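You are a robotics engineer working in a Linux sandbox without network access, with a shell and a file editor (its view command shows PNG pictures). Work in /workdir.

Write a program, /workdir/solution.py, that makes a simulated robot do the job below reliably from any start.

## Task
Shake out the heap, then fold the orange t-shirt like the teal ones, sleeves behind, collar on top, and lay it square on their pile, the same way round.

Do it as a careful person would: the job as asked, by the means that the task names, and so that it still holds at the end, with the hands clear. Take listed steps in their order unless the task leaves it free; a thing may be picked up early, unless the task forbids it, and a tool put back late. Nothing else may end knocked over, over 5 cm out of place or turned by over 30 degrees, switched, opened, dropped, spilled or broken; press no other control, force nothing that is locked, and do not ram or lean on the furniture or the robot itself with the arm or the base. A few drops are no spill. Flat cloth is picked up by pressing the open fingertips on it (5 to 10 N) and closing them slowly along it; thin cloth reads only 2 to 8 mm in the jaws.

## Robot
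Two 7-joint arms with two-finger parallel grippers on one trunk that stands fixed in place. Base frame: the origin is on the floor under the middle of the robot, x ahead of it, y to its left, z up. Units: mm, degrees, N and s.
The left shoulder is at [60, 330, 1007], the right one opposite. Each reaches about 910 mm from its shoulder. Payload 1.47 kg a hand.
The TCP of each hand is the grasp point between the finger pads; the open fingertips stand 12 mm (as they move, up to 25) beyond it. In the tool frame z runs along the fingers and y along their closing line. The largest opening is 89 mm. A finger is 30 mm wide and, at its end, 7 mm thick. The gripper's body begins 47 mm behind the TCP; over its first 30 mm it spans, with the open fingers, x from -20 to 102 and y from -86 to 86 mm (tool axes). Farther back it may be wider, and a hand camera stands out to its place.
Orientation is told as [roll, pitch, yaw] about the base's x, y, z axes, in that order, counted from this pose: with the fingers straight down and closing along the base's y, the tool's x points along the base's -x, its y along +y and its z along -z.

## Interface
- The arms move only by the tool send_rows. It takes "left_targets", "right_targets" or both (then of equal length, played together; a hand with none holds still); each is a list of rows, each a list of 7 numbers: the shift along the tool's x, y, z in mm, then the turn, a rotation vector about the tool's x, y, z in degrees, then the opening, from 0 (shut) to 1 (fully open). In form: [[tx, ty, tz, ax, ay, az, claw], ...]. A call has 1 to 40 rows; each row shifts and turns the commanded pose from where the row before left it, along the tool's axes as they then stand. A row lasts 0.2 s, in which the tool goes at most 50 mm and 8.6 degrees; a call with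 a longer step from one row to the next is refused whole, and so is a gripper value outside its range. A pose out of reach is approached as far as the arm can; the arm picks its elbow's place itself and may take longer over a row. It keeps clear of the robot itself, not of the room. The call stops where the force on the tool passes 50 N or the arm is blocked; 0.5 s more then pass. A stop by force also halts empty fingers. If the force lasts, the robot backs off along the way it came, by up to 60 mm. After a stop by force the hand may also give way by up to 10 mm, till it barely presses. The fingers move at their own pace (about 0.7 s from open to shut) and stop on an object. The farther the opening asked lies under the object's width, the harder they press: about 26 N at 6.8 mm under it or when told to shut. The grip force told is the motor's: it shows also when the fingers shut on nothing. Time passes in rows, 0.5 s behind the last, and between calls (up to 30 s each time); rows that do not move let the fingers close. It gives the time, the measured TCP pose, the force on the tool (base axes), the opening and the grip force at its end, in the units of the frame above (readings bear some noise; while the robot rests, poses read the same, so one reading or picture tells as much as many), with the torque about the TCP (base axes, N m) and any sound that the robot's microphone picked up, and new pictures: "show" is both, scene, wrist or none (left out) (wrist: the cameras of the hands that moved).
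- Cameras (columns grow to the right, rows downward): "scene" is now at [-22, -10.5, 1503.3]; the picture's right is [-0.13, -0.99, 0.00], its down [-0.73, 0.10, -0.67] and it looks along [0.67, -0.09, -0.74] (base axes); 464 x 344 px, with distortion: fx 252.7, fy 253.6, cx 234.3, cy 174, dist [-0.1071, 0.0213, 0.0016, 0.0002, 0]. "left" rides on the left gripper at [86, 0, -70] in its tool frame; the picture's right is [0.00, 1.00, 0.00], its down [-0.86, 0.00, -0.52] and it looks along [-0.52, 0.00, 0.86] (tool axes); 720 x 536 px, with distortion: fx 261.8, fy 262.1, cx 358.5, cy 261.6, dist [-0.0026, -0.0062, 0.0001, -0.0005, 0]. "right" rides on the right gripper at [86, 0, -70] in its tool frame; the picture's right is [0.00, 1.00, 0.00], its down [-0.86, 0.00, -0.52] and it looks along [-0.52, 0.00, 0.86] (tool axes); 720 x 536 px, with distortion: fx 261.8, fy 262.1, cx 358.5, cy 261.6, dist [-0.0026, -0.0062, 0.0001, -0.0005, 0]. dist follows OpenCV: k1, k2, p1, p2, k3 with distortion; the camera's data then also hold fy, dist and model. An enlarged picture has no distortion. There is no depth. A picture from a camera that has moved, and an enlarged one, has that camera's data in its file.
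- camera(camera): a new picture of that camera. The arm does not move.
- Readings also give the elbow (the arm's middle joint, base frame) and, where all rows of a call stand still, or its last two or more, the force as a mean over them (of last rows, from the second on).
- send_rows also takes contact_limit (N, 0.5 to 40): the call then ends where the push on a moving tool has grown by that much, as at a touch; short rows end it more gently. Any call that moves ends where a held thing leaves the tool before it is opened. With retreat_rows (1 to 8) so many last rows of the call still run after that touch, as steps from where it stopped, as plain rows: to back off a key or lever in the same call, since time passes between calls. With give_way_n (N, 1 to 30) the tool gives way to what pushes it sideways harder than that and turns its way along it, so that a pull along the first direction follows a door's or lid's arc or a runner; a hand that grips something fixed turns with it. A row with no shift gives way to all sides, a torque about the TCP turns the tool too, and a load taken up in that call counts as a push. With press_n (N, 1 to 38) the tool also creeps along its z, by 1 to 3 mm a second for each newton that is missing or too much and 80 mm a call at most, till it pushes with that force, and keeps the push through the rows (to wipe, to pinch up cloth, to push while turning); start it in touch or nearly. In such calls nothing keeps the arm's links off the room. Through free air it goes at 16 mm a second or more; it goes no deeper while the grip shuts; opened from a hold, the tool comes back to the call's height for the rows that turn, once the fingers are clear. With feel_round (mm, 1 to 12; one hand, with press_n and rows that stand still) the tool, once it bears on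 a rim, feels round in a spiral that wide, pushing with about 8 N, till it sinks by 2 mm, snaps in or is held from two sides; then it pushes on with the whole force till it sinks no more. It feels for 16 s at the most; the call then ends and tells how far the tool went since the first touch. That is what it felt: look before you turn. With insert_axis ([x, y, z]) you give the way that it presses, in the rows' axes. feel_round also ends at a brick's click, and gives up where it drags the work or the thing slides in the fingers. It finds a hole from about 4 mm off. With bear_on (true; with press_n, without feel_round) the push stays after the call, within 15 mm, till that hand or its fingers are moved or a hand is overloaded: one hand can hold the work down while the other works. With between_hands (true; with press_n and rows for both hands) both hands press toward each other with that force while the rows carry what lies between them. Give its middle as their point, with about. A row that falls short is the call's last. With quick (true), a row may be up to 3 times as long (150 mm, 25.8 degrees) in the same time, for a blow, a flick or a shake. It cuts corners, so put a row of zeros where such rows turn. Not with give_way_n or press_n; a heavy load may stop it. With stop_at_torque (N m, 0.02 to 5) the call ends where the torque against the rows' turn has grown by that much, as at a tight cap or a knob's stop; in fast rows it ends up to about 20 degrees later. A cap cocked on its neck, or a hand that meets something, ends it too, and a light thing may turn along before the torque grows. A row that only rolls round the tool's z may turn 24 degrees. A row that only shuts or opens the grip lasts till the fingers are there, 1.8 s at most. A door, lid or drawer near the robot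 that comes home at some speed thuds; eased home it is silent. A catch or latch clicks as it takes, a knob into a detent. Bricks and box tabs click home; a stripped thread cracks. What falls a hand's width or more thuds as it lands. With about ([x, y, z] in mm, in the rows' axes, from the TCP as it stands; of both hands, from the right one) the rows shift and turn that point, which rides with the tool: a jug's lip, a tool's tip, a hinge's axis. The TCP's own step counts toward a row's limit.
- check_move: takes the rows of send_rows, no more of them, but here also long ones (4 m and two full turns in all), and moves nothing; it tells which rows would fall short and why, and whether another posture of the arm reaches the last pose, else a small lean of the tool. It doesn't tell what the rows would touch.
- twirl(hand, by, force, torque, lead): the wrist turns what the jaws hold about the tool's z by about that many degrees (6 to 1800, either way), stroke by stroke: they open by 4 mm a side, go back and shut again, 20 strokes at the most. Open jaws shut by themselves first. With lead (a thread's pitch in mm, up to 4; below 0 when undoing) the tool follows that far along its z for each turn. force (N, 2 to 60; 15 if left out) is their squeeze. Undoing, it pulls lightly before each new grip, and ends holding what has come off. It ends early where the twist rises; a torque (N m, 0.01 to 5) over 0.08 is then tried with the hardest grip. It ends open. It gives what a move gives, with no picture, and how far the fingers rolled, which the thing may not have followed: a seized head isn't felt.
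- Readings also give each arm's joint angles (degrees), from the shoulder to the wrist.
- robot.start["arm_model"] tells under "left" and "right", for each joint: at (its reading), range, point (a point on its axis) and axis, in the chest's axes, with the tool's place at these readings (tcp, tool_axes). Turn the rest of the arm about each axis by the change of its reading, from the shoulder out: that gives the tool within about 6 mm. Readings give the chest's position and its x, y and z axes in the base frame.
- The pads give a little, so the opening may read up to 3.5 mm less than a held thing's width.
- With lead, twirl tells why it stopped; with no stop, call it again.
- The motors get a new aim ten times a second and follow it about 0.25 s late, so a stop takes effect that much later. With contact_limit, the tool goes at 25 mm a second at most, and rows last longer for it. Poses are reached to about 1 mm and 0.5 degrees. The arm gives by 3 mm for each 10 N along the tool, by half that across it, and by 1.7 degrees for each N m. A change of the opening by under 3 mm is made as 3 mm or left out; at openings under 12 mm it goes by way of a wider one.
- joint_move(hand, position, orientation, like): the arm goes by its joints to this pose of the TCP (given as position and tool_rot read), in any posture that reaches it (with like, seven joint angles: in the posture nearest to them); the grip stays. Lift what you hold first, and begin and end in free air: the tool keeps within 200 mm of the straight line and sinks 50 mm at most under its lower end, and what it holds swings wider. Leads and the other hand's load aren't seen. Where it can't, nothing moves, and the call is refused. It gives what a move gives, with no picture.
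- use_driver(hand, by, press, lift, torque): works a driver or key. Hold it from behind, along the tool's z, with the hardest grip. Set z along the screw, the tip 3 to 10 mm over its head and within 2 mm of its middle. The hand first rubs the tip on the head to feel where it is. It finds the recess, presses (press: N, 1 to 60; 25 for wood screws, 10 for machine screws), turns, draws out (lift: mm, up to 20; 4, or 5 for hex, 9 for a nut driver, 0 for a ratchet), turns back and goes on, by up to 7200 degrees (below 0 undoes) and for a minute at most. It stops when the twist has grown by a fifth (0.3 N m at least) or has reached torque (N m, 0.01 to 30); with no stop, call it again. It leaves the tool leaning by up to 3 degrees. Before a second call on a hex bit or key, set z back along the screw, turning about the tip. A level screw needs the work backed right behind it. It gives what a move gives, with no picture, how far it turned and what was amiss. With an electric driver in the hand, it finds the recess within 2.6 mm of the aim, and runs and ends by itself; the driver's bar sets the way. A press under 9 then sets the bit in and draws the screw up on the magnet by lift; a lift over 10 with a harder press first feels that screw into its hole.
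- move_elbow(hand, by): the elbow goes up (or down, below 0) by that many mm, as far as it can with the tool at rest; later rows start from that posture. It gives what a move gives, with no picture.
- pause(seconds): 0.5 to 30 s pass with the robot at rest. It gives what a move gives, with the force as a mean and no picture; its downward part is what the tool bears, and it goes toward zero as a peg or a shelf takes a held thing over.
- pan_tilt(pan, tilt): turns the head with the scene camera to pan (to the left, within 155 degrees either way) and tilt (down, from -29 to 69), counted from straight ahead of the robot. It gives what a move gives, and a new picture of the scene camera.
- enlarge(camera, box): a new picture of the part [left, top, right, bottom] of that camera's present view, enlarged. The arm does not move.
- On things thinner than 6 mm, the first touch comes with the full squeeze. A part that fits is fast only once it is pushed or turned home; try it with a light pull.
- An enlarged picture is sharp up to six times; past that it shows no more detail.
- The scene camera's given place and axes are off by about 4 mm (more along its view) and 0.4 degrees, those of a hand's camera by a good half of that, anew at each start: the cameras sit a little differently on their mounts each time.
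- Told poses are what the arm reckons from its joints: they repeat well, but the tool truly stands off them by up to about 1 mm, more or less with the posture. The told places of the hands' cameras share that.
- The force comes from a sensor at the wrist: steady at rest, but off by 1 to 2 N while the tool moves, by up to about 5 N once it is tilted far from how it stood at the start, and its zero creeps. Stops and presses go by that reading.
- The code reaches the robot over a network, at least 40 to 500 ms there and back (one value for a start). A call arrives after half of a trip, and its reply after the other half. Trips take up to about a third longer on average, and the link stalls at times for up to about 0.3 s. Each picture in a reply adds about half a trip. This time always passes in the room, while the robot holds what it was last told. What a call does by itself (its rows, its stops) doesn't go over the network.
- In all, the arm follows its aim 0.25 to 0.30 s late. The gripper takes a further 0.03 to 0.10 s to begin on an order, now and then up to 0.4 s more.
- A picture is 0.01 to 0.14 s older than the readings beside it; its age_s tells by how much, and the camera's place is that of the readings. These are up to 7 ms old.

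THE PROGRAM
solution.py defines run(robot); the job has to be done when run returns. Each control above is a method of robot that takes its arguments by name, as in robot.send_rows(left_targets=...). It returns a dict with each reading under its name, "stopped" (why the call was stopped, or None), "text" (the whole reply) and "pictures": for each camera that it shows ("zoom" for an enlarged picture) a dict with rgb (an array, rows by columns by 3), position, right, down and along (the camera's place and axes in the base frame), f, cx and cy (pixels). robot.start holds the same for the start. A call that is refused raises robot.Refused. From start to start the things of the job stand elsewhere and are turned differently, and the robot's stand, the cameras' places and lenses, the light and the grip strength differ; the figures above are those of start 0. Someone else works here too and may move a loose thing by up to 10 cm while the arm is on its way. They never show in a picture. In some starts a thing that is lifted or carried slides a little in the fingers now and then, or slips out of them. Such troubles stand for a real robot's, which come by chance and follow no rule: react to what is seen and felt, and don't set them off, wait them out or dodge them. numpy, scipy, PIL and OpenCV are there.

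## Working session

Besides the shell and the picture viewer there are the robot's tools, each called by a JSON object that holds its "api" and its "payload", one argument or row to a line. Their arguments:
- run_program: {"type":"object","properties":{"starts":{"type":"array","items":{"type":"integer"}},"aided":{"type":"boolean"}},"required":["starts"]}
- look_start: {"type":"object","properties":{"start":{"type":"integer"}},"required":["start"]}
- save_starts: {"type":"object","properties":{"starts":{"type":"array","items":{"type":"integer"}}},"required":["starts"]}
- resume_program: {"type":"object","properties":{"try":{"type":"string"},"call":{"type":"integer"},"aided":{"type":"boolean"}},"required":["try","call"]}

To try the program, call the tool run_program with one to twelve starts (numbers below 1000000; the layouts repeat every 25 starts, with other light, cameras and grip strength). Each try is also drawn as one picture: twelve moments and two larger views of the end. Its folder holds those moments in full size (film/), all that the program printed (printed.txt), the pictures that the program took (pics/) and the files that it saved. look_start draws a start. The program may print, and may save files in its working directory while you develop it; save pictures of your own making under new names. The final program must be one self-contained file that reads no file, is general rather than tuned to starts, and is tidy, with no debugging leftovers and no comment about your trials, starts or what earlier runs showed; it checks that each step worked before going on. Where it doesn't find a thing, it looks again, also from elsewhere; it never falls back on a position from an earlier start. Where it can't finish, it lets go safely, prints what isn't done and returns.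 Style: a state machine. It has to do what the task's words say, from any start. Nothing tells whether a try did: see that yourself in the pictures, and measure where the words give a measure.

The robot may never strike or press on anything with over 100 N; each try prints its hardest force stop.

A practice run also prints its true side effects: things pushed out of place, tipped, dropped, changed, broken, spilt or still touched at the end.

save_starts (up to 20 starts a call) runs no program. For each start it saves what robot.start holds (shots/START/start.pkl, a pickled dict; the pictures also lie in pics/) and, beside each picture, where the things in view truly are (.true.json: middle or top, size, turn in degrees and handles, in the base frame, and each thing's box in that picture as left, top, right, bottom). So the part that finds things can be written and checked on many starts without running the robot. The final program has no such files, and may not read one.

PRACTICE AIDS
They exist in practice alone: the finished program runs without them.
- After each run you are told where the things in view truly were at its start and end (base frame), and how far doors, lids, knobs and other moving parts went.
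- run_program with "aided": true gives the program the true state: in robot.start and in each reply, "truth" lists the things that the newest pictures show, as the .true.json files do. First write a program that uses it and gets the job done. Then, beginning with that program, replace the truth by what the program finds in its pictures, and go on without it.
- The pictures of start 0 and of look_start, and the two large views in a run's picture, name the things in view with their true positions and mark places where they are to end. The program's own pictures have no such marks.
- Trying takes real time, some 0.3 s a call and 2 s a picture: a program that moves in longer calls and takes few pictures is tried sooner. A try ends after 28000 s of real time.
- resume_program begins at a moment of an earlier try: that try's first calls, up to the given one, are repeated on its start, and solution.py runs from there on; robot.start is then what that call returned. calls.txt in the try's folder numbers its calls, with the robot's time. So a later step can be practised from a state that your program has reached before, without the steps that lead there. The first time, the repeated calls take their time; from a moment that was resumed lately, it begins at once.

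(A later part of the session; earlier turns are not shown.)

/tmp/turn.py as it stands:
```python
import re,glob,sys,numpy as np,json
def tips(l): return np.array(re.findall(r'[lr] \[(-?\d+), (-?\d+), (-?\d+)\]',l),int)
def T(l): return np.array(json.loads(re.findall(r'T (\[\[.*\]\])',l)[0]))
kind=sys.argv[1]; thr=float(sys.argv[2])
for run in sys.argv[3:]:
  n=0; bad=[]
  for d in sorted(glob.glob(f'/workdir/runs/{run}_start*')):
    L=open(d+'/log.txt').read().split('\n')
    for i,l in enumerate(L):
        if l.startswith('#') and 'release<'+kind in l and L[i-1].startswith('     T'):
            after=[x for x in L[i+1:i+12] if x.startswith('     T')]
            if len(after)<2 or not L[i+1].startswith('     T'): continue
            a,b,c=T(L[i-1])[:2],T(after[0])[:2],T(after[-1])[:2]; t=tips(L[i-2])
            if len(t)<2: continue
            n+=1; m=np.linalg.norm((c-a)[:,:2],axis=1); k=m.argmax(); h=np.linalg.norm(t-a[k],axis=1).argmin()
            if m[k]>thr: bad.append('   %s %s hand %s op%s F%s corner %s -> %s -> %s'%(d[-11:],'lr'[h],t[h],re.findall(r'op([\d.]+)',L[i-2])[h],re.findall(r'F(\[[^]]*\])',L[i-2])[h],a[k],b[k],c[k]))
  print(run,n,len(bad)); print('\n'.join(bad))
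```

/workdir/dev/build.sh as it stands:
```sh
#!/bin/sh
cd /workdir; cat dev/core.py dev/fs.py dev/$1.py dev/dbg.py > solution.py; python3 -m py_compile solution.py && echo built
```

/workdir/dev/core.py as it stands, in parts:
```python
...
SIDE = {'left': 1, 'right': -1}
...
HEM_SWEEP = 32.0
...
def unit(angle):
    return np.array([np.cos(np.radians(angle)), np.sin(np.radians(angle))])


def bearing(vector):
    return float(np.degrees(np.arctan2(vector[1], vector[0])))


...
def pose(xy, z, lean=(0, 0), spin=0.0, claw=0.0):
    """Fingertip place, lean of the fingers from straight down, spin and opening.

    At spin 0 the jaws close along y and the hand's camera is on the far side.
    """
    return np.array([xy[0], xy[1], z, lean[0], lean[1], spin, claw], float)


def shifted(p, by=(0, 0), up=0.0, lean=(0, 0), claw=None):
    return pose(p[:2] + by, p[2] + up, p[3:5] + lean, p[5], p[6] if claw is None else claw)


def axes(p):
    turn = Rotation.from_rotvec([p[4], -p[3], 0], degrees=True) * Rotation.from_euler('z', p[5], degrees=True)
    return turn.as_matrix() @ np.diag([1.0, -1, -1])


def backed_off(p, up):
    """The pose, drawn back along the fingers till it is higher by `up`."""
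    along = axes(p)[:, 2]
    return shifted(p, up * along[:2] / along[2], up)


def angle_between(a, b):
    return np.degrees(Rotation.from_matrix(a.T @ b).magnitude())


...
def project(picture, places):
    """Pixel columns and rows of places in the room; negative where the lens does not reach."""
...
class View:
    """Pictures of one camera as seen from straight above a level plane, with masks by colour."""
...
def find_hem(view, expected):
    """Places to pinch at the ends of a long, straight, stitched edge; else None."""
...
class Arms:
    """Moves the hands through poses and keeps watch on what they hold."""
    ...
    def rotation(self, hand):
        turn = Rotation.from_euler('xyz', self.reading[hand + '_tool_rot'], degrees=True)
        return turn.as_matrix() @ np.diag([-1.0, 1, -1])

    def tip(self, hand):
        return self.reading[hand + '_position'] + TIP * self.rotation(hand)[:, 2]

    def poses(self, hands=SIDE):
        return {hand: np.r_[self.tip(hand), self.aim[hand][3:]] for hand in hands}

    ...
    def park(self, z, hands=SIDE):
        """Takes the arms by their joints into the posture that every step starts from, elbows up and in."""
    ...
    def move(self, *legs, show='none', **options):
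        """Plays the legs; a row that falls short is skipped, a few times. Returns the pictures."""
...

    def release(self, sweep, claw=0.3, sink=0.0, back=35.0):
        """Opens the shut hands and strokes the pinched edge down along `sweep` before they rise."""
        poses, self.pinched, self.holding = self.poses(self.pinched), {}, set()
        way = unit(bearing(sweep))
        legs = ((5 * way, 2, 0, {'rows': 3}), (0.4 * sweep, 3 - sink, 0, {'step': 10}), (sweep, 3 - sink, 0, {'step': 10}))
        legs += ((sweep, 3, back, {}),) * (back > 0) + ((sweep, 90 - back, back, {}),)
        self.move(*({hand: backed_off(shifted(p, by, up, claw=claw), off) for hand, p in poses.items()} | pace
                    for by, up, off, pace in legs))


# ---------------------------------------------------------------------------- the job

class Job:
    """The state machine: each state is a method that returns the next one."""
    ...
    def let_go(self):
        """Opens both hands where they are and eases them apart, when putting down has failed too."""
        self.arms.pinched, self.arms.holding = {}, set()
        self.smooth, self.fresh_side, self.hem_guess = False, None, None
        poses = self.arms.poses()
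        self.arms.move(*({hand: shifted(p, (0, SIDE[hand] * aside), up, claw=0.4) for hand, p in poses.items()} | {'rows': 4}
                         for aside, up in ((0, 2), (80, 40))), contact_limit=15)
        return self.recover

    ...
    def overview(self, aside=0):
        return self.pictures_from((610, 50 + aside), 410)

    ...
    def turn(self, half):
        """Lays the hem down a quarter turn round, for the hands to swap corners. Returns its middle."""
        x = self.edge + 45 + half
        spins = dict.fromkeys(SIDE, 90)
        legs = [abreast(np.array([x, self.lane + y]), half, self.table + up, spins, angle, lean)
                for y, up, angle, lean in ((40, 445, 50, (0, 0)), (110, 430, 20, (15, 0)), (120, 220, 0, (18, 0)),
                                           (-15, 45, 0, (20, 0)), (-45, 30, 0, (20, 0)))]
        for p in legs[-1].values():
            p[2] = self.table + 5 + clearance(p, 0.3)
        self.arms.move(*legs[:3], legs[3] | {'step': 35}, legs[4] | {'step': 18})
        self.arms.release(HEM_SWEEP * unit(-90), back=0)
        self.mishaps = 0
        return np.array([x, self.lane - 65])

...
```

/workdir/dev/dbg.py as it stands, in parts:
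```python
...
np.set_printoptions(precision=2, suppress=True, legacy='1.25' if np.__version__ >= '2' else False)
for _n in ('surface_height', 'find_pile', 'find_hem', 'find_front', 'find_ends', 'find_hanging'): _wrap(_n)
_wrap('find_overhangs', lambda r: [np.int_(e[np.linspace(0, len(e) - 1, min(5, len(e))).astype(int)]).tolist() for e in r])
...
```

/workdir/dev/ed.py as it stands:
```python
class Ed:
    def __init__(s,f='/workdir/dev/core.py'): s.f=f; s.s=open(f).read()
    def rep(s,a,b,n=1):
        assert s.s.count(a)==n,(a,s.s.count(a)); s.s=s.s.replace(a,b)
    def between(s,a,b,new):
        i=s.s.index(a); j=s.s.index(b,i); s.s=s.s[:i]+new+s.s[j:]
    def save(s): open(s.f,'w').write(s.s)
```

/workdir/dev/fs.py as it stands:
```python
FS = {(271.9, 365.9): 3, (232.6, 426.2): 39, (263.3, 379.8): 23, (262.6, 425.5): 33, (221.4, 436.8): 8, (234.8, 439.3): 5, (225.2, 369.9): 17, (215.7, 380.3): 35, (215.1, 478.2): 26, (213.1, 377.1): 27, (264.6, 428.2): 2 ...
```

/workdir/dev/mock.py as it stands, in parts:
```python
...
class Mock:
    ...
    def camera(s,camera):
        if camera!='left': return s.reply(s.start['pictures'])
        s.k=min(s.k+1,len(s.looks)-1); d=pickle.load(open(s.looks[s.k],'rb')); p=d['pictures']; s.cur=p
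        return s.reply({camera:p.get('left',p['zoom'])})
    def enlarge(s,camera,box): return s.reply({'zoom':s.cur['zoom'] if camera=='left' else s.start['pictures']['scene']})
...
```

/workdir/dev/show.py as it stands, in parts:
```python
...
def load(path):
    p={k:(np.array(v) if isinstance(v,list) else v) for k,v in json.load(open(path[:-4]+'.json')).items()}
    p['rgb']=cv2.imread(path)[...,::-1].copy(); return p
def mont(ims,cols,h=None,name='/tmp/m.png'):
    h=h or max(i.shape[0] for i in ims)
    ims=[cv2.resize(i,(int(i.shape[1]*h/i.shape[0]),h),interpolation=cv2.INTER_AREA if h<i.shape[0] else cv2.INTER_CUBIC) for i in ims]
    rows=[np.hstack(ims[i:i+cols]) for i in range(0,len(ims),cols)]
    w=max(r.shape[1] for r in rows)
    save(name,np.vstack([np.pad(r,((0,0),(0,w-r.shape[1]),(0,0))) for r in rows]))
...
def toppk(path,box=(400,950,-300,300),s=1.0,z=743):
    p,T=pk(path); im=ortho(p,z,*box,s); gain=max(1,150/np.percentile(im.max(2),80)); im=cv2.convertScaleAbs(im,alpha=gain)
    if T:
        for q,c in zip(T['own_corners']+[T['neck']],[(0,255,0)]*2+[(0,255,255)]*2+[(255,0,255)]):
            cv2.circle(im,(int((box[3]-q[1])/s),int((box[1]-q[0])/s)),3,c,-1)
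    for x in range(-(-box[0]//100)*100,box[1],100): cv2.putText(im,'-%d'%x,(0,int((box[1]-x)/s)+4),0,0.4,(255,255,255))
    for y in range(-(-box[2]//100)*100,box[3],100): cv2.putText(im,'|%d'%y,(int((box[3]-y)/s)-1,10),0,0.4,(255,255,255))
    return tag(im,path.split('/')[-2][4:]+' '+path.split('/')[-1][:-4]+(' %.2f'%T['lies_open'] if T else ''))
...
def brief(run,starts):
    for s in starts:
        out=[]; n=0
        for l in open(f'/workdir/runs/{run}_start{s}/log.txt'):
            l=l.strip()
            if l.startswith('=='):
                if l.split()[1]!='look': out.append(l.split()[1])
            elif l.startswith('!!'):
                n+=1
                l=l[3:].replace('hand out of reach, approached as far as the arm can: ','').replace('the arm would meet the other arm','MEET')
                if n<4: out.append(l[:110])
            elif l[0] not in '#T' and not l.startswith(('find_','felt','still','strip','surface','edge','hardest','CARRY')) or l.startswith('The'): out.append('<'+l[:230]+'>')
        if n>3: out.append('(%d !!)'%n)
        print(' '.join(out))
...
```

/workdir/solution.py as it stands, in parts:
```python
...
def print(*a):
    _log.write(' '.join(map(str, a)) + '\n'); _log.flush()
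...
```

```bash
cd /workdir/dev; cat > x_rel.py <<'EOF'

def _aim(arms, hand):
    R = arms.rotation(hand); z = R[:, 2]
    lean = unit(bearing(z)) * np.degrees(np.arctan2(np.hypot(z[0], z[1]), -z[2]))
    A = axes(pose((0, 0), 0, lean, 0)); spin = -np.degrees(np.arctan2(A[:, 1] @ R[:, 0], A[:, 0] @ R[:, 0]))
    return pose(arms.tip(hand), arms.tip(hand)[2], lean, spin)
def run(robot):
    import pickle
    arms = Arms(robot); arms.aim = {h: _aim(arms, h) for h in SIDE}; arms.pinched = dict(arms.aim)
    print({h: np.round(p, 1).tolist() for h, p in arms.aim.items()}, [round(angle_between(axes(arms.aim[h]), arms.rotation(h)), 2) for h in SIDE])
    shots = []
    def look(tag):
        l = robot.camera(camera='scene'); T = [t for t in l.get('truth', []) if 'orange' in t['name']]
        print(tag, np.int_(arms.tip('left')).tolist(), arms.reading['left_opening'], T and np.int_(T[0]['own_corners'][:2]).tolist())
        if PICS:
            c = project(l['pictures']['scene'], arms.tip('left')[None, None]); u, v = int(c[0][0, 0]), int(c[1][0, 0])
            shots.append((robot.enlarge(camera='scene', box=[u - 32, v - 24, u + 32, v + 24])['pictures']['zoom']['rgb'], robot.camera(camera='left')['pictures']['left']['rgb']))
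    look('before'); poses = arms.poses(); arms.pinched = {}
    def leg(by, up, claw, **pace): return {h: shifted(p, by, up, claw=claw) for h, p in poses.items()} | pace
    VARIANT(arms, leg, look)
    arms.move({h: shifted(p, (0, 0), 60) for h, p in arms.poses().items()}); look('higher')
    pickle.dump(shots, open('shots.pkl', 'wb'))
EOF
cat > /tmp/var0.py <<'EOF'
PICS = True
def VARIANT(arms, leg, look):
    w = unit(-90)
    arms.move(leg(5 * w, 2, .3, rows=3)); look('opened')
    arms.move(leg(13 * w, 3, .3, step=10), leg(32 * w, 3, .3, step=10)); look('swept')
    arms.move(leg(32 * w, 30, .3)); look('up30')
    arms.move(leg(32 * w, 90, .3)); look('up90')
EOF
cat core.py /tmp/var0.py x_rel.py > ../solution.py
```

```text
(no output)
```

{"api": "resume_program", "payload": {
  "try": "028_start94",
  "call": 51,
  "aided": true
}}

```text
start 94: the program ran to its end; ended at 115 s after 23 calls; force stops 0; side effects: tee is still touched; picture: runs/029_start94/film.png
truly, at the start (base frame, mm): orange t-shirt middle [635.0, -109.0, 772.0], its own corners (two of the hem, then the upper outer ends) [[714.0, -105.0, 741.0], [642.0, -114.0, 741.0], [586.0, -11.0, 741.0], [690.0, -186.0, 741.0]], the middle of its top edge [551.0, -87.0, 745.0], 20% lying open
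truly, at the end (base frame, mm): orange t-shirt middle [667.0, 58.0, 765.0], its own corners (two of the hem, then the upper outer ends) [[570.0, -173.0, 742.0], [792.0, -80.0, 921.0], [844.0, 160.0, 747.0], [473.0, 94.0, 745.0]], the middle of its top edge [669.0, 131.0, 743.0], 65% lying open; washing basket middle [882.0, -393.0, 780.0], turned -179.0 degrees; folded teal t-shirt middle [634.0, 303.0, 771.0], turned -86.0 degrees; folded teal t-shirt middle [648.0, 298.0, 750.0], turned -89.0 degrees
{'left': [783.8, -35.7, 753.7, 32.5, -3.7, -0.2, 0.0], 'right': [497.6, -36.1, 748.9, 20.2, 0.2, 0.3, 0.0]} [np.float64(0.0), np.float64(0.0)]
before [783, -35, 753] 1.7 [[481, -47, 746], [795, -37, 770]]
opened [783, -40, 755] 26.3 [[484, -46, 745], [792, -53, 773]]
swept [783, -67, 757] 26.3 [[489, -71, 742], [793, -80, 775]]
up30 [783, -68, 783] 26.3 [[494, -84, 742], [792, -81, 802]]
up90 [784, -67, 842] 26.3 [[512, -121, 742], [792, -80, 860]]
higher [783, -67, 901] 26.3 [[570, -173, 742], [792, -80, 921]]
```

```bash
cd /workdir/dev; python3 -c "
from show import *
s=pickle.load(open('/workdir/runs/029_start94/shots.pkl','rb'))
g=lambda i: cv2.convertScaleAbs(i,alpha=2.2)
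mont([g(a) for a,b in s]+[g(b[150:536,110:620]) for a,b in s],6,260)"
```

```text
(no output)
```

View /tmp/m.png

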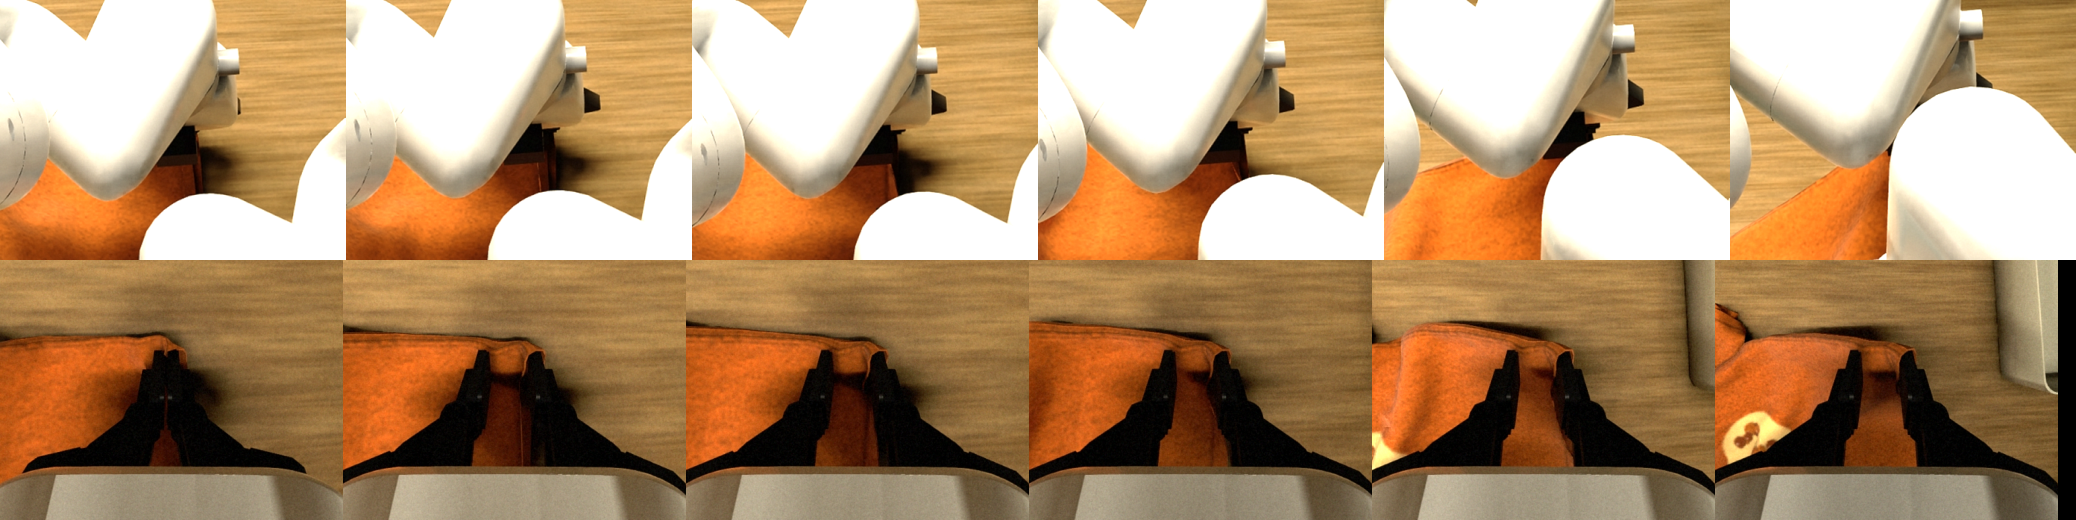

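```bash
cd /workdir/dev; python3 -c "
from show import *
s=pickle.load(open('/workdir/runs/029_start94/shots.pkl','rb'))
g=lambda i: np.uint8(255*(np.clip(i*2.2/255,0,1))**0.6)
mont([g(b[250:400,290:450]) for a,b in s],3,520)"
```

```text
(no output)
```

View /tmp/m.png

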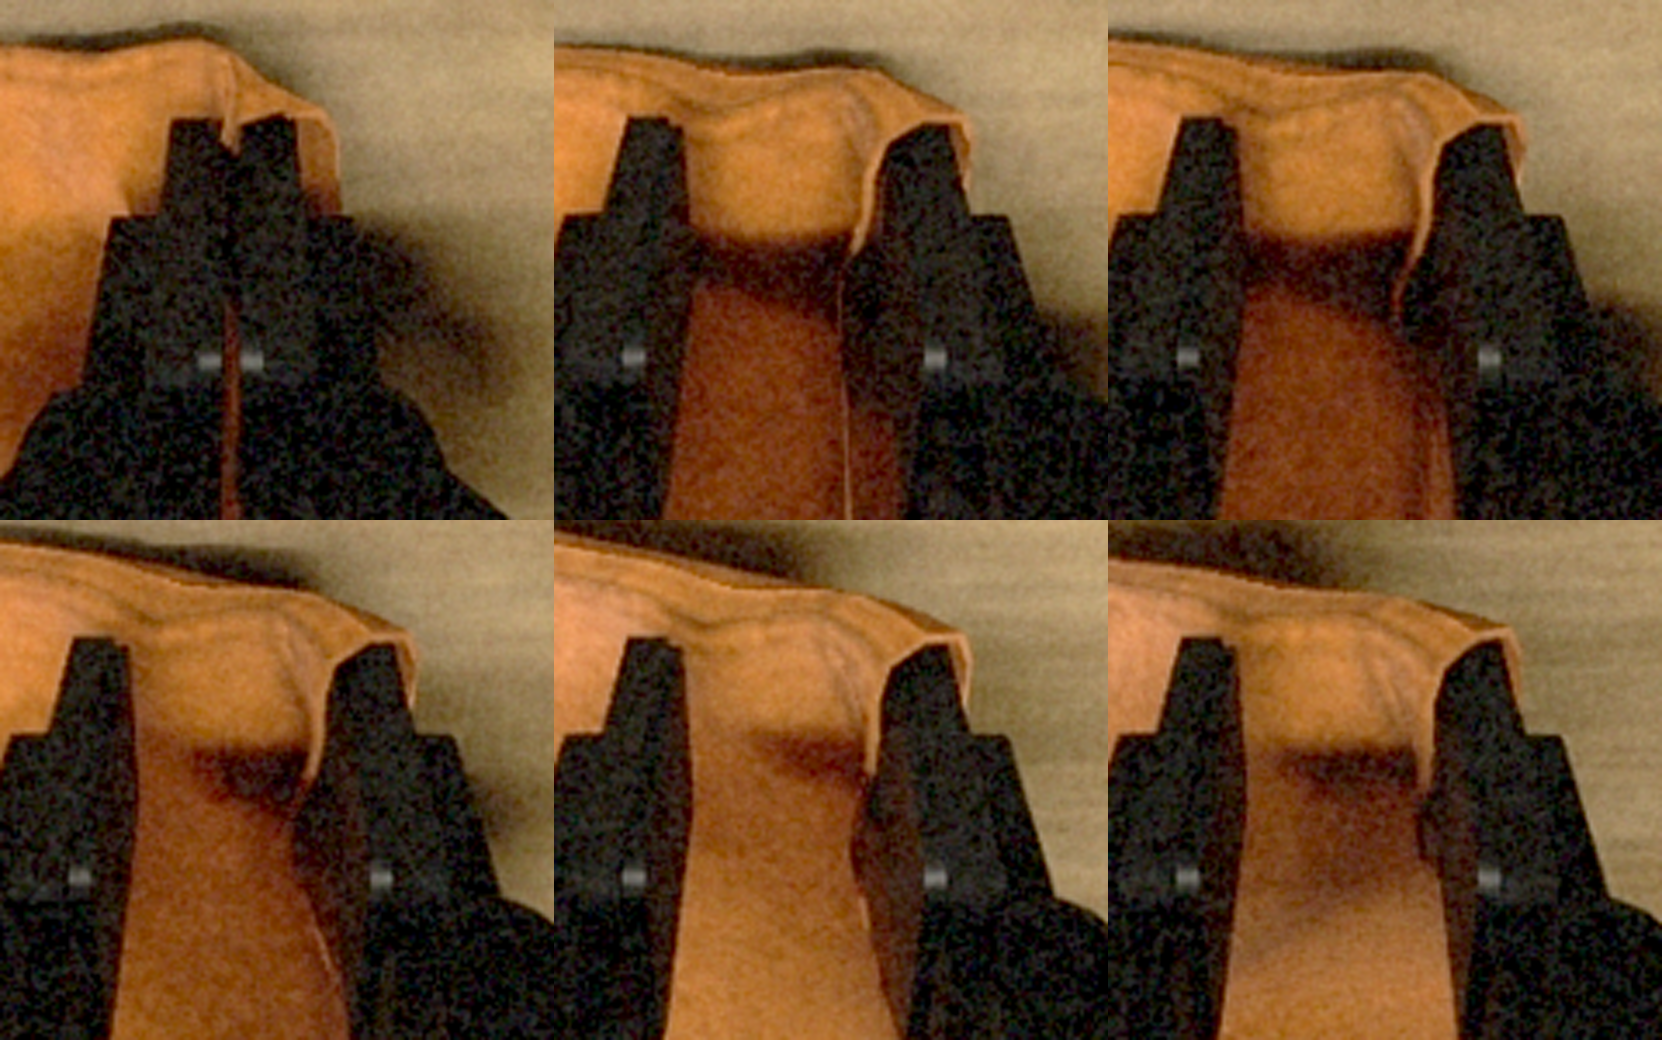

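```bash
cd /workdir/dev; cat > /tmp/var0.py <<'EOF'
PICS = False
def VARIANT(arms, leg, look):
    w = unit(-90)
    arms.move(leg(5 * w, 2, .3, rows=3)); look('opened')
    arms.move(leg(13 * w, -5, .3, step=10), leg(32 * w, -6, .3, step=10)); look('swept'); print(arms.reading['left_ft_force'], arms.reading['right_ft_force'])
    arms.move(leg(32 * w, 30, .3)); look('up30')
    arms.move(leg(32 * w, 90, .3)); look('up90')
EOF
cat core.py /tmp/var0.py x_rel.py > ../solution.py
```

```text
(no output)
```

{"api": "resume_program", "payload": {
  "try": "028_start94",
  "call": 51,
  "aided": true
}}

```text
start 94: the program ran to its end; ended at 114 s after 11 calls; force stops 0; side effects: none; picture: runs/030_start94/film.png
truly, at the start (base frame, mm): orange t-shirt middle [635.0, -109.0, 772.0], its own corners (two of the hem, then the upper outer ends) [[714.0, -105.0, 741.0], [642.0, -114.0, 741.0], [586.0, -11.0, 741.0], [690.0, -186.0, 741.0]], the middle of its top edge [551.0, -87.0, 745.0], 20% lying open
truly, at the end (base frame, mm): orange t-shirt middle [670.0, 59.0, 750.0], its own corners (two of the hem, then the upper outer ends) [[570.0, -172.0, 742.0], [846.0, -114.0, 746.0], [844.0, 160.0, 747.0], [473.0, 94.0, 745.0]], the middle of its top edge [669.0, 131.0, 743.0], 70% lying open; washing basket middle [882.0, -393.0, 780.0], turned -179.0 degrees; folded teal t-shirt middle [634.0, 303.0, 771.0], turned -86.0 degrees; folded teal t-shirt middle [648.0, 298.0, 750.0], turned -89.0 degrees
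{'left': [783.8, -35.7, 753.7, 32.5, -3.7, -0.2, 0.0], 'right': [497.6, -36.1, 748.9, 20.2, 0.2, 0.3, 0.0]} [np.float64(0.0), np.float64(0.0)]
before [783, -35, 753] 1.7 [[481, -47, 746], [795, -37, 770]]
opened [783, -40, 755] 26.3 [[484, -47, 744], [795, -54, 773]]
swept [784, -68, 750] 26.9 [[487, -70, 744], [795, -82, 768]]
[0.8, 1.0, 2.9] [0.1, 1.4, 4.2]
up30 [783, -67, 781] 26.3 [[494, -83, 742], [794, -81, 801]]
up90 [783, -67, 843] 26.3 [[515, -125, 742], [795, -81, 862]]
higher [784, -67, 902] 26.3 [[570, -172, 742], [842, -112, 750]]
```

```bash
cd /workdir/dev; cat > /tmp/var0.py <<'EOF'
PICS = False
def VARIANT(arms, leg, look):
    w = unit(-90)
    arms.move(leg(5 * w, 2, .3, rows=3)); look('opened')
    arms.move(leg(13 * w, 3, .3, step=10), leg(32 * w, 3, .3, step=10)); look('swept')
    arms.move(leg(32 * w, 8, 1, rows=4)); look('wide')
    arms.move(leg(32 * w, 30, 1)); look('up30')
    arms.move(leg(32 * w, 90, 1)); look('up90')
EOF
cat core.py /tmp/var0.py x_rel.py > ../solution.py
```

```text
(no output)
```

{"api": "resume_program", "payload": {
  "try": "028_start94",
  "call": 51,
  "aided": true
}}

```text
start 94: the program ran to its end; ended at 115 s after 13 calls; force stops 0; side effects: none; picture: runs/031_start94/film.png
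truly, at the start (base frame, mm): orange t-shirt middle [635.0, -109.0, 772.0], its own corners (two of the hem, then the upper outer ends) [[714.0, -105.0, 741.0], [642.0, -114.0, 741.0], [586.0, -11.0, 741.0], [690.0, -186.0, 741.0]], the middle of its top edge [551.0, -87.0, 745.0], 20% lying open
truly, at the end (base frame, mm): orange t-shirt middle [662.0, 60.0, 750.0], its own corners (two of the hem, then the upper outer ends) [[513.0, -142.0, 742.0], [826.0, -135.0, 752.0], [845.0, 160.0, 747.0], [473.0, 94.0, 746.0]], the middle of its top edge [669.0, 131.0, 743.0], 71% lying open; washing basket middle [882.0, -393.0, 780.0], turned -179.0 degrees; folded teal t-shirt middle [634.0, 303.0, 771.0], turned -86.0 degrees; folded teal t-shirt middle [648.0, 298.0, 750.0], turned -89.0 degrees
{'left': [783.8, -35.7, 753.7, 32.5, -3.7, -0.2, 0.0], 'right': [497.6, -36.1, 748.9, 20.2, 0.2, 0.3, 0.0]} [np.float64(0.0), np.float64(0.0)]
before [783, -35, 753] 1.7 [[481, -47, 746], [795, -37, 770]]
opened [783, -40, 755] 26.3 [[484, -47, 744], [795, -54, 773]]
swept [783, -67, 756] 26.3 [[488, -72, 742], [795, -81, 775]]
wide [783, -67, 760] 88.8 [[485, -83, 742], [787, -112, 793]]
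up30 [783, -67, 784] 88.8 [[491, -102, 742], [788, -112, 817]]
up90 [783, -68, 843] 88.8 [[513, -142, 742], [826, -135, 752]]
higher [783, -67, 902] 88.8 [[513, -142, 742], [826, -135, 752]]
```

```bash
cd /workdir/dev; cat > /tmp/var0.py <<'EOF'
PICS = False
def VARIANT(arms, leg, look):
    w = unit(-90)
    def lg(by, up, claw, roll, **k): return {h: (shifted(p, lean=roll * w) if h in SIDE else p) for h, p in leg(by, up, claw, **k).items()}
    arms.move(lg(0 * w, -9, 0, 8, rows=2)); look('down'); print(arms.reading['left_ft_force'], arms.reading['right_ft_force'])
    arms.move(lg(31 * w, -5, .7, 8, rows=5)); look('opened'); print(arms.reading['left_ft_force'], arms.reading['right_ft_force'])
    arms.move(lg(31 * w, 7, .7, 8), lg(52 * w, 7, .7, 8, step=10)); look('swept')
    arms.move(lg(52 * w, 30, .7, 8)); look('up30')
    arms.move(lg(52 * w, 90, .7, 8)); look('up90')
EOF
cat core.py /tmp/var0.py x_rel.py > ../solution.py; cat > /tmp/op.py <<'EOF'
src=open('/tmp/turn.py').read().replace("if m[k]>thr: bad","ops=re.findall(r'op([\\\\d.]+)',L[i-2]); O.append((float(ops[0]),float(ops[1]),int(m[k]),'lr'[h]))\n            if m[k]>thr: bad")
O=[]; exec(src); print(sorted(O))
EOF
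python3 /tmp/op.py turn 60 018 019 020 021 027 028 | tail -1; python3 /tmp/turn.py 'draw_out<spread' 50 020 021 027 028
```

```text
020 12 0

021 14 0

027 18 0

028 13 0
Traceback (most recent call last):
  File "/tmp/op.py", line 2, in <module>
    O=[]; exec(src); print(sorted(O))
          ~~~~^^^^^
  File "<string>", line 16, in <module>
IndexError: list index out of range
```

{"api": "resume_program", "payload": {
  "try": "028_start94",
  "call": 51,
  "aided": true
}}

```text
start 94: the program ran to its end; ended at 116 s after 13 calls; force stops 0; side effects: none; picture: runs/032_start94/film.png
truly, at the start (base frame, mm): orange t-shirt middle [635.0, -109.0, 772.0], its own corners (two of the hem, then the upper outer ends) [[714.0, -105.0, 741.0], [642.0, -114.0, 741.0], [586.0, -11.0, 741.0], [690.0, -186.0, 741.0]], the middle of its top edge [551.0, -87.0, 745.0], 20% lying open
truly, at the end (base frame, mm): orange t-shirt middle [652.0, 91.0, 753.0], its own corners (two of the hem, then the upper outer ends) [[491.0, -60.0, 742.0], [795.0, -70.0, 753.0], [844.0, 160.0, 747.0], [473.0, 94.0, 746.0]], the middle of its top edge [668.0, 132.0, 744.0], 56% lying open; washing basket middle [882.0, -393.0, 780.0], turned -179.0 degrees; folded teal t-shirt middle [634.0, 303.0, 771.0], turned -86.0 degrees; folded teal t-shirt middle [648.0, 298.0, 750.0], turned -89.0 degrees
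{'left': [783.8, -35.7, 753.7, 32.5, -3.7, -0.2, 0.0], 'right': [497.6, -36.1, 748.9, 20.2, 0.2, 0.3, 0.0]} [np.float64(0.0), np.float64(0.0)]
before [783, -35, 753] 1.7 [[481, -47, 746], [795, -37, 770]]
down [784, -36, 749] 1.7 [[482, -46, 745], [796, -36, 766]]
[-1.7, -0.2, 4.5] [0.3, -1.8, 9.9]
opened [784, -66, 749] 62.7 [[482, -60, 742], [800, -66, 753]]
[-0.8, 0.8, 5.0] [0.9, 1.6, 4.5]
swept [782, -88, 754] 61.9 [[492, -61, 742], [796, -71, 753]]
up30 [783, -87, 782] 61.9 [[491, -60, 742], [795, -70, 753]]
up90 [783, -87, 843] 61.9 [[491, -60, 742], [795, -70, 753]]
higher [784, -87, 904] 61.9 [[491, -60, 742], [795, -70, 753]]
```

```bash
cd /workdir/dev; cat > /tmp/ed3.py <<'EOF'
import sys; sys.path.insert(0,'/workdir/dev')
from ed import Ed
e=Ed()
e.between("    def release(self","# ---------------------------------------------------------------------------- the job",'''    def give_over(self):
        """Ends the watch on the shut hands and returns their poses."""
        poses, self.pinched, self.holding = self.poses(self.pinched), {}, set()
        return poses

    def release(self, sweep, claw=0.3, sink=0.0):
        """Opens the shut hands and strokes the pinched edge down along `sweep` before they rise."""
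        poses, way = self.give_over(), unit(bearing(sweep))
        self.move(*({hand: backed_off(shifted(p, by, up, claw=claw), back) for hand, p in poses.items()} | pace
                    for by, up, back, pace in ((5 * way, 2, 0, {'rows': 3}), (0.4 * sweep, 3 - sink, 0, {'step': 10}),
                                               (sweep, 3 - sink, 0, {'step': 10}), (sweep, 3, 35, {}), (sweep, 55, 35, {}))))

    def slip_out(self, way):
        """Opens the shut hands with one fingertip bearing on the cloth, so that no corner clings to the other."""
        poses = self.give_over()
        self.move(*({hand: shifted(p, by * way, up, 8 * way, claw) for hand, p in poses.items()} | {'rows': rows}
                    for by, up, claw, rows in ((0, -8, 0, 2), (31, -5, 0.7, 5), (31, 7, 0.7, 1), (52, 7, 0.7, 2), (52, 90, 0.7, 1))))


''')
e.rep("self.arms.release(HEM_SWEEP * unit(-90), back=0)","self.arms.slip_out(unit(-90))")
e.rep("        self.arms.pinched, self.arms.holding = {}, set()\n","        self.arms.give_over()\n")
e.save()
s=open('/workdir/dev/x_rel.py').read()
s=s[:s.index("    look('before')")]+'''    look('before'); print(arms.reading['left_opening'], arms.reading['right_opening']); arms.slip_out(unit(-90)); look('after')
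    j = Job(robot); j.arms = arms; j.table = 740.; arms.park(920); p = j.overview(); look('parked'); v = View(p, 743); print(find_hem(v, None))
    pickle.dump(dict(pictures=dict(left=p[0], zoom=p[1]), T=None), open('01_x.pkl', 'wb'))
PICS = False
'''
open('/workdir/dev/x_rel2.py','w').write(s)
EOF
python3 /tmp/ed3.py; cat core.py x_rel2.py > ../solution.py
```

```text
(no output)
```

{"api": "resume_program", "payload": {
  "try": "028_start94",
  "call": 51,
  "aided": true
}}

```text
start 94: the program ran to its end; ended at 116 s after 8 calls; force stops 0; side effects: none; picture: runs/033_start94/film.png
truly, at the start (base frame, mm): orange t-shirt middle [635.0, -109.0, 772.0], its own corners (two of the hem, then the upper outer ends) [[714.0, -105.0, 741.0], [642.0, -114.0, 741.0], [586.0, -11.0, 741.0], [690.0, -186.0, 741.0]], the middle of its top edge [551.0, -87.0, 745.0], 20% lying open
truly, at the end (base frame, mm): orange t-shirt middle [653.0, 94.0, 753.0], its own corners (two of the hem, then the upper outer ends) [[492.0, -51.0, 742.0], [800.0, -61.0, 753.0], [844.0, 160.0, 747.0], [473.0, 94.0, 746.0]], the middle of its top edge [669.0, 132.0, 744.0], 54% lying open; washing basket middle [882.0, -393.0, 780.0], turned -179.0 degrees
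{'left': [783.8, -35.7, 753.7, 32.5, -3.7, -0.2, 0.0], 'right': [497.6, -36.1, 748.9, 20.2, 0.2, 0.3, 0.0]} [np.float64(0.0), np.float64(0.0)]
before [783, -35, 753] 1.7 [[481, -47, 746], [795, -37, 770]]
1.7 2.0
after [783, -88, 843] 61.9 [[492, -51, 742], [800, -61, 753]]
parked [609, 49, 1150] 88.8 [[492, -51, 742], [800, -61, 753]]
Hem(corners=[array([503.45647165, -43.02327981]), array([786.86948124, -52.4630259 ])], inward=array([0.0388038 , 0.99924685]))
```

{"api": "resume_program", "payload": {
  "try": "028_start171",
  "call": 52,
  "aided": true
}}

```text
start 171: the program ran to its end; ended at 136 s after 8 calls; force stops 0; side effects: none; picture: runs/034_start171/film.png
truly, at the start (base frame, mm): orange t-shirt middle [635.0, -59.0, 772.0], its own corners (two of the hem, then the upper outer ends) [[714.0, -54.0, 741.0], [642.0, -63.0, 741.0], [586.0, 39.0, 741.0], [690.0, -136.0, 741.0]], the middle of its top edge [551.0, -37.0, 745.0], 20% lying open; folded teal t-shirt middle [642.0, 356.0, 771.0], turned -87.0 degrees; folded teal t-shirt middle [653.0, 349.0, 750.0], turned -90.0 degrees
truly, at the end (base frame, mm): orange t-shirt middle [652.0, 91.0, 753.0], its own corners (two of the hem, then the upper outer ends) [[485.0, -51.0, 742.0], [795.0, -57.0, 751.0], [831.0, 162.0, 746.0], [471.0, 84.0, 741.0]], the middle of its top edge [680.0, 135.0, 742.0], 52% lying open; washing basket middle [819.0, -356.0, 780.0], turned 178.0 degrees
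{'left': [778.5, -36.7, 753.6, 31.8, -3.5, 0.1, 0.0], 'right': [495.9, -35.9, 749.6, 19.8, 0.0, 0.0, 0.0]} [np.float64(0.0), np.float64(0.0)]
before [778, -36, 753] 1.6 [[478, -45, 746], [786, -35, 772]]
1.6 1.9
after [778, -88, 842] 62.1 [[485, -51, 742], [795, -57, 751]]
parked [609, 50, 1149] 89.0 [[485, -51, 742], [795, -57, 751]]
Hem(corners=[array([500.64852561, -44.05138222]), array([786.11523803, -50.00228055])], inward=array([0.02289772, 0.99973781]))
```

{"api": "resume_program", "payload": {
  "try": "027_start154",
  "call": 50,
  "aided": true
}}

```text
start 154: the program ran to its end; ended at 118 s after 8 calls; force stops 0; side effects: none; picture: runs/035_start154/film.png
truly, at the start (base frame, mm): orange t-shirt middle [635.0, -59.0, 772.0], its own corners (two of the hem, then the upper outer ends) [[714.0, -54.0, 741.0], [642.0, -63.0, 741.0], [586.0, 39.0, 741.0], [690.0, -136.0, 741.0]], the middle of its top edge [551.0, -37.0, 745.0], 20% lying open; folded teal t-shirt middle [642.0, 356.0, 771.0], turned -87.0 degrees; folded teal t-shirt middle [653.0, 349.0, 750.0], turned -90.0 degrees
truly, at the end (base frame, mm): orange t-shirt middle [652.0, 101.0, 753.0], its own corners (two of the hem, then the upper outer ends) [[478.0, -39.0, 742.0], [797.0, -65.0, 752.0], [825.0, 175.0, 747.0], [493.0, 101.0, 749.0]], the middle of its top edge [676.0, 121.0, 742.0], 55% lying open; washing basket middle [834.0, -362.0, 780.0], turned -177.0 degrees
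{'left': [782.3, -35.7, 754.3, 32.7, -3.7, -0.1, 0.0], 'right': [497.1, -36.0, 750.0, 20.0, 0.1, 0.0, 0.0]} [np.float64(0.0), np.float64(0.0)]
before [782, -35, 754] 1.6 [[477, -37, 741], [788, -34, 776]]
1.6 2.0
after [782, -87, 844] 62.0 [[478, -39, 742], [797, -65, 752]]
parked [609, 50, 1149] 88.8 [[478, -39, 742], [797, -65, 752]]
Hem(corners=[array([497.28487078, -39.9418254 ]), array([780.3777299 , -58.31521679])], inward=array([0.08092406, 0.99672027]))
```

```bash
cd /workdir/dev; python3 -c "
from show import *
fs=['033_start94/01_x','034_start171/01_x','035_start154/01_x','028_start77/05_spread','028_start134/05_spread','028_start159/05_spread']
mont([toppk('/workdir/runs/'+f+'.pkl',(420,900,-150,280)) for f in fs],3,480)"
```

```text
(no output)
```

View /tmp/m.png

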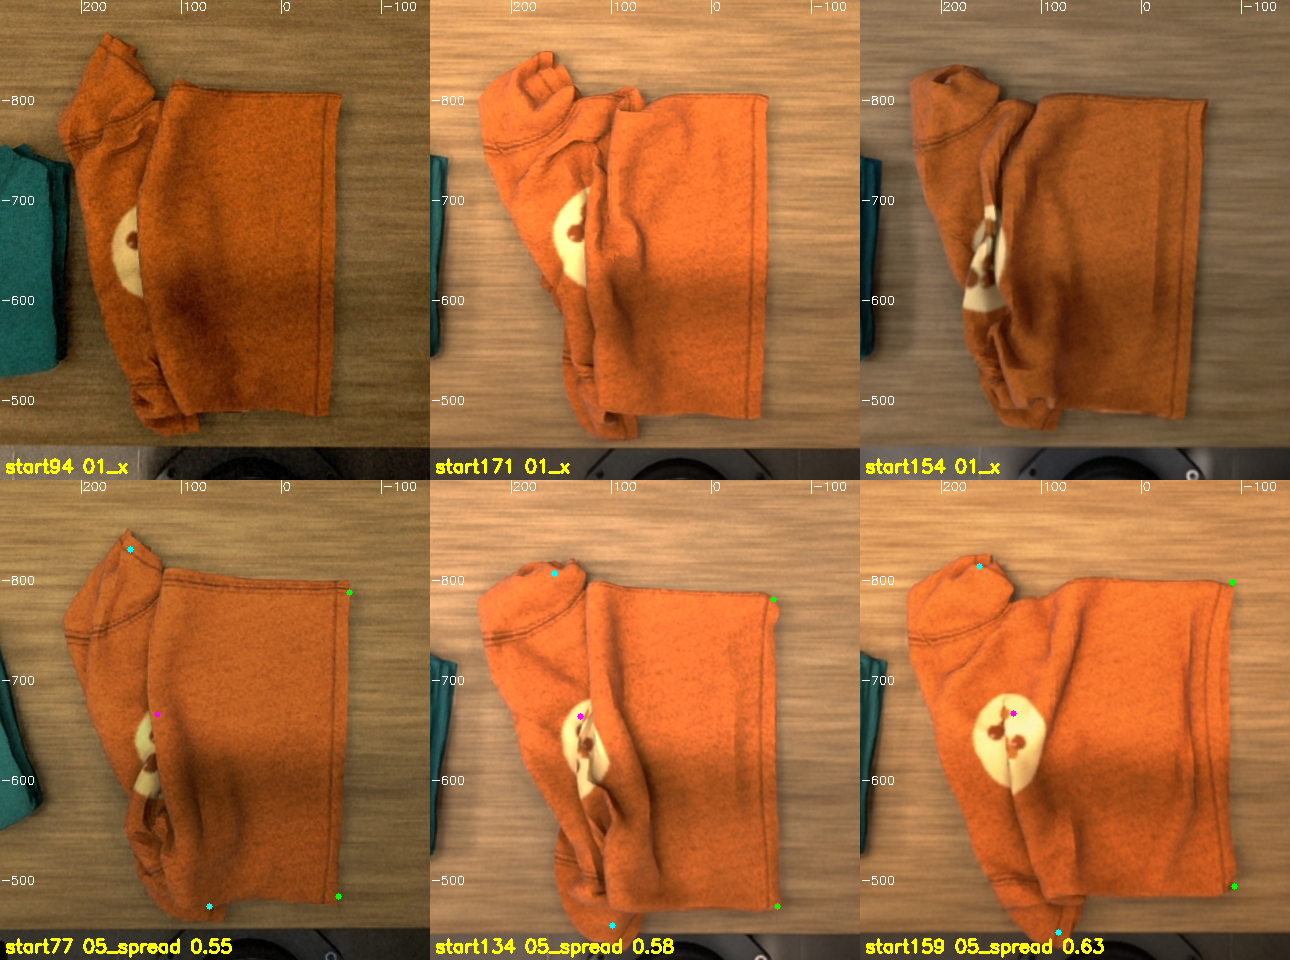

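```bash
cd /workdir/dev; python3 -c "
exec(open('fs.py').read()); print(sorted(FS.values()))"; ls ../runs | sed 's/.*start//' | sort -n | uniq | tr '\n' ' '
cat > v24.py <<'EOF'
LIMIT = 700; TRUST = False
L, R = 'left', 'right'
VARS = {'all': {},
 100: dict(slips=[('lift_and_shake<shake_out', [L], 0.8)]),
 101: dict(slips=[('lift_and_shake<spread', [L, R], 0.4, 'quick')]),
 102: dict(slips=[('turn', [L], 0.45)]),
 105: dict(slips=[('draw_out<spread', [R], 0.55)]),
 107: dict(slips=[('tuck', [R], 0.4)]),
 108: dict(slips=[('stack', [R], 0.7)]),
 112: dict(slips=[('lay_on_pile', [L], 0.9)]),
 114: dict(slips=[('lay_on_pile', [L, R], 0.7)]),
 115: dict(fail_first=True),
}
EOF
./build.sh v24; cp core.py core_036.py; sed -i "s/for _n in ('surface_height', 'find_pile', 'find_hem', /for _n in ('surface_height', 'find_pile', 'find_cuff', 'is_creased', 'find_hem', /" dbg.py; sed -i "s/'felt','still'/'is_creased','felt','still'/" show.py; ./build.sh v24; python3 -m pyflakes core.py 2>/dev/null
```

```text
[0, 1, 2, 3, 4, 5, 6, 7, 8, 9, 10, 11, 12, 13, 14, 15, 16, 17, 18, 19, 20, 21, 22, 23, 24, 25, 26, 27, 28, 29, 30, 31, 32, 33, 34, 35, 36, 37, 38, 39, 40, 41, 45, 47, 48]
0 1 2 3 4 5 6 7 8 9 10 12 13 14 15 20 22 25 26 27 28 29 30 31 32 33 34 35 36 37 38 39 40 45 47 48 50 51 52 53 54 55 56 57 58 59 60 61 62 63 64 65 66 67 68 69 70 71 72 73 74 75 76 77 78 79 80 81 82 83 84 94 110 113 119 123 126 128 134 137 146 154 159 168 169 171 built
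built
```

```bash
cd /workdir/dev; cat mkfs.py; python3 mkfs.py; python3 -c "
exec(open('fs.py').read()); print(sorted(FS.values()))"; ./build.sh v24
```

```text
import pickle,glob
FS={}
for f in glob.glob('/workdir/shots/*/start.pkl'):
    d=pickle.load(open(f,'rb')); k=(round(float(d['pictures']['scene']['f']),1),round(float(d['left_position'][0]),1)); assert k not in FS; FS[k]=int(f.split('/')[-2])
open('/workdir/dev/fs.py','w').write('FS = %r\n'%FS)
[0, 1, 2, 3, 4, 5, 6, 7, 8, 9, 10, 11, 12, 13, 14, 15, 16, 17, 18, 19, 20, 21, 22, 23, 24, 25, 26, 27, 28, 29, 30, 31, 32, 33, 34, 35, 36, 37, 38, 39, 40, 41, 45, 47, 48, 94, 100, 101, 102, 103, 104, 105, 106, 107, 108, 109, 110, 111, 112, 113, 114, 115, 116, 117, 118, 119, 120, 121, 122, 123, 124, 125, 126, 127, 128, 129, 130, 131, 132, 133, 134, 135, 136, 137, 138, 139, 140, 141, 142, 143, 144, 145, 146, 147, 148, 149, 150, 151, 152, 153, 154, 155, 156, 157, 158, 159, 160, 161, 162, 163, 164, 165, 166, 167, 168, 169, 170, 171, 172, 173, 174, 175, 176, 177, 178]
built
```

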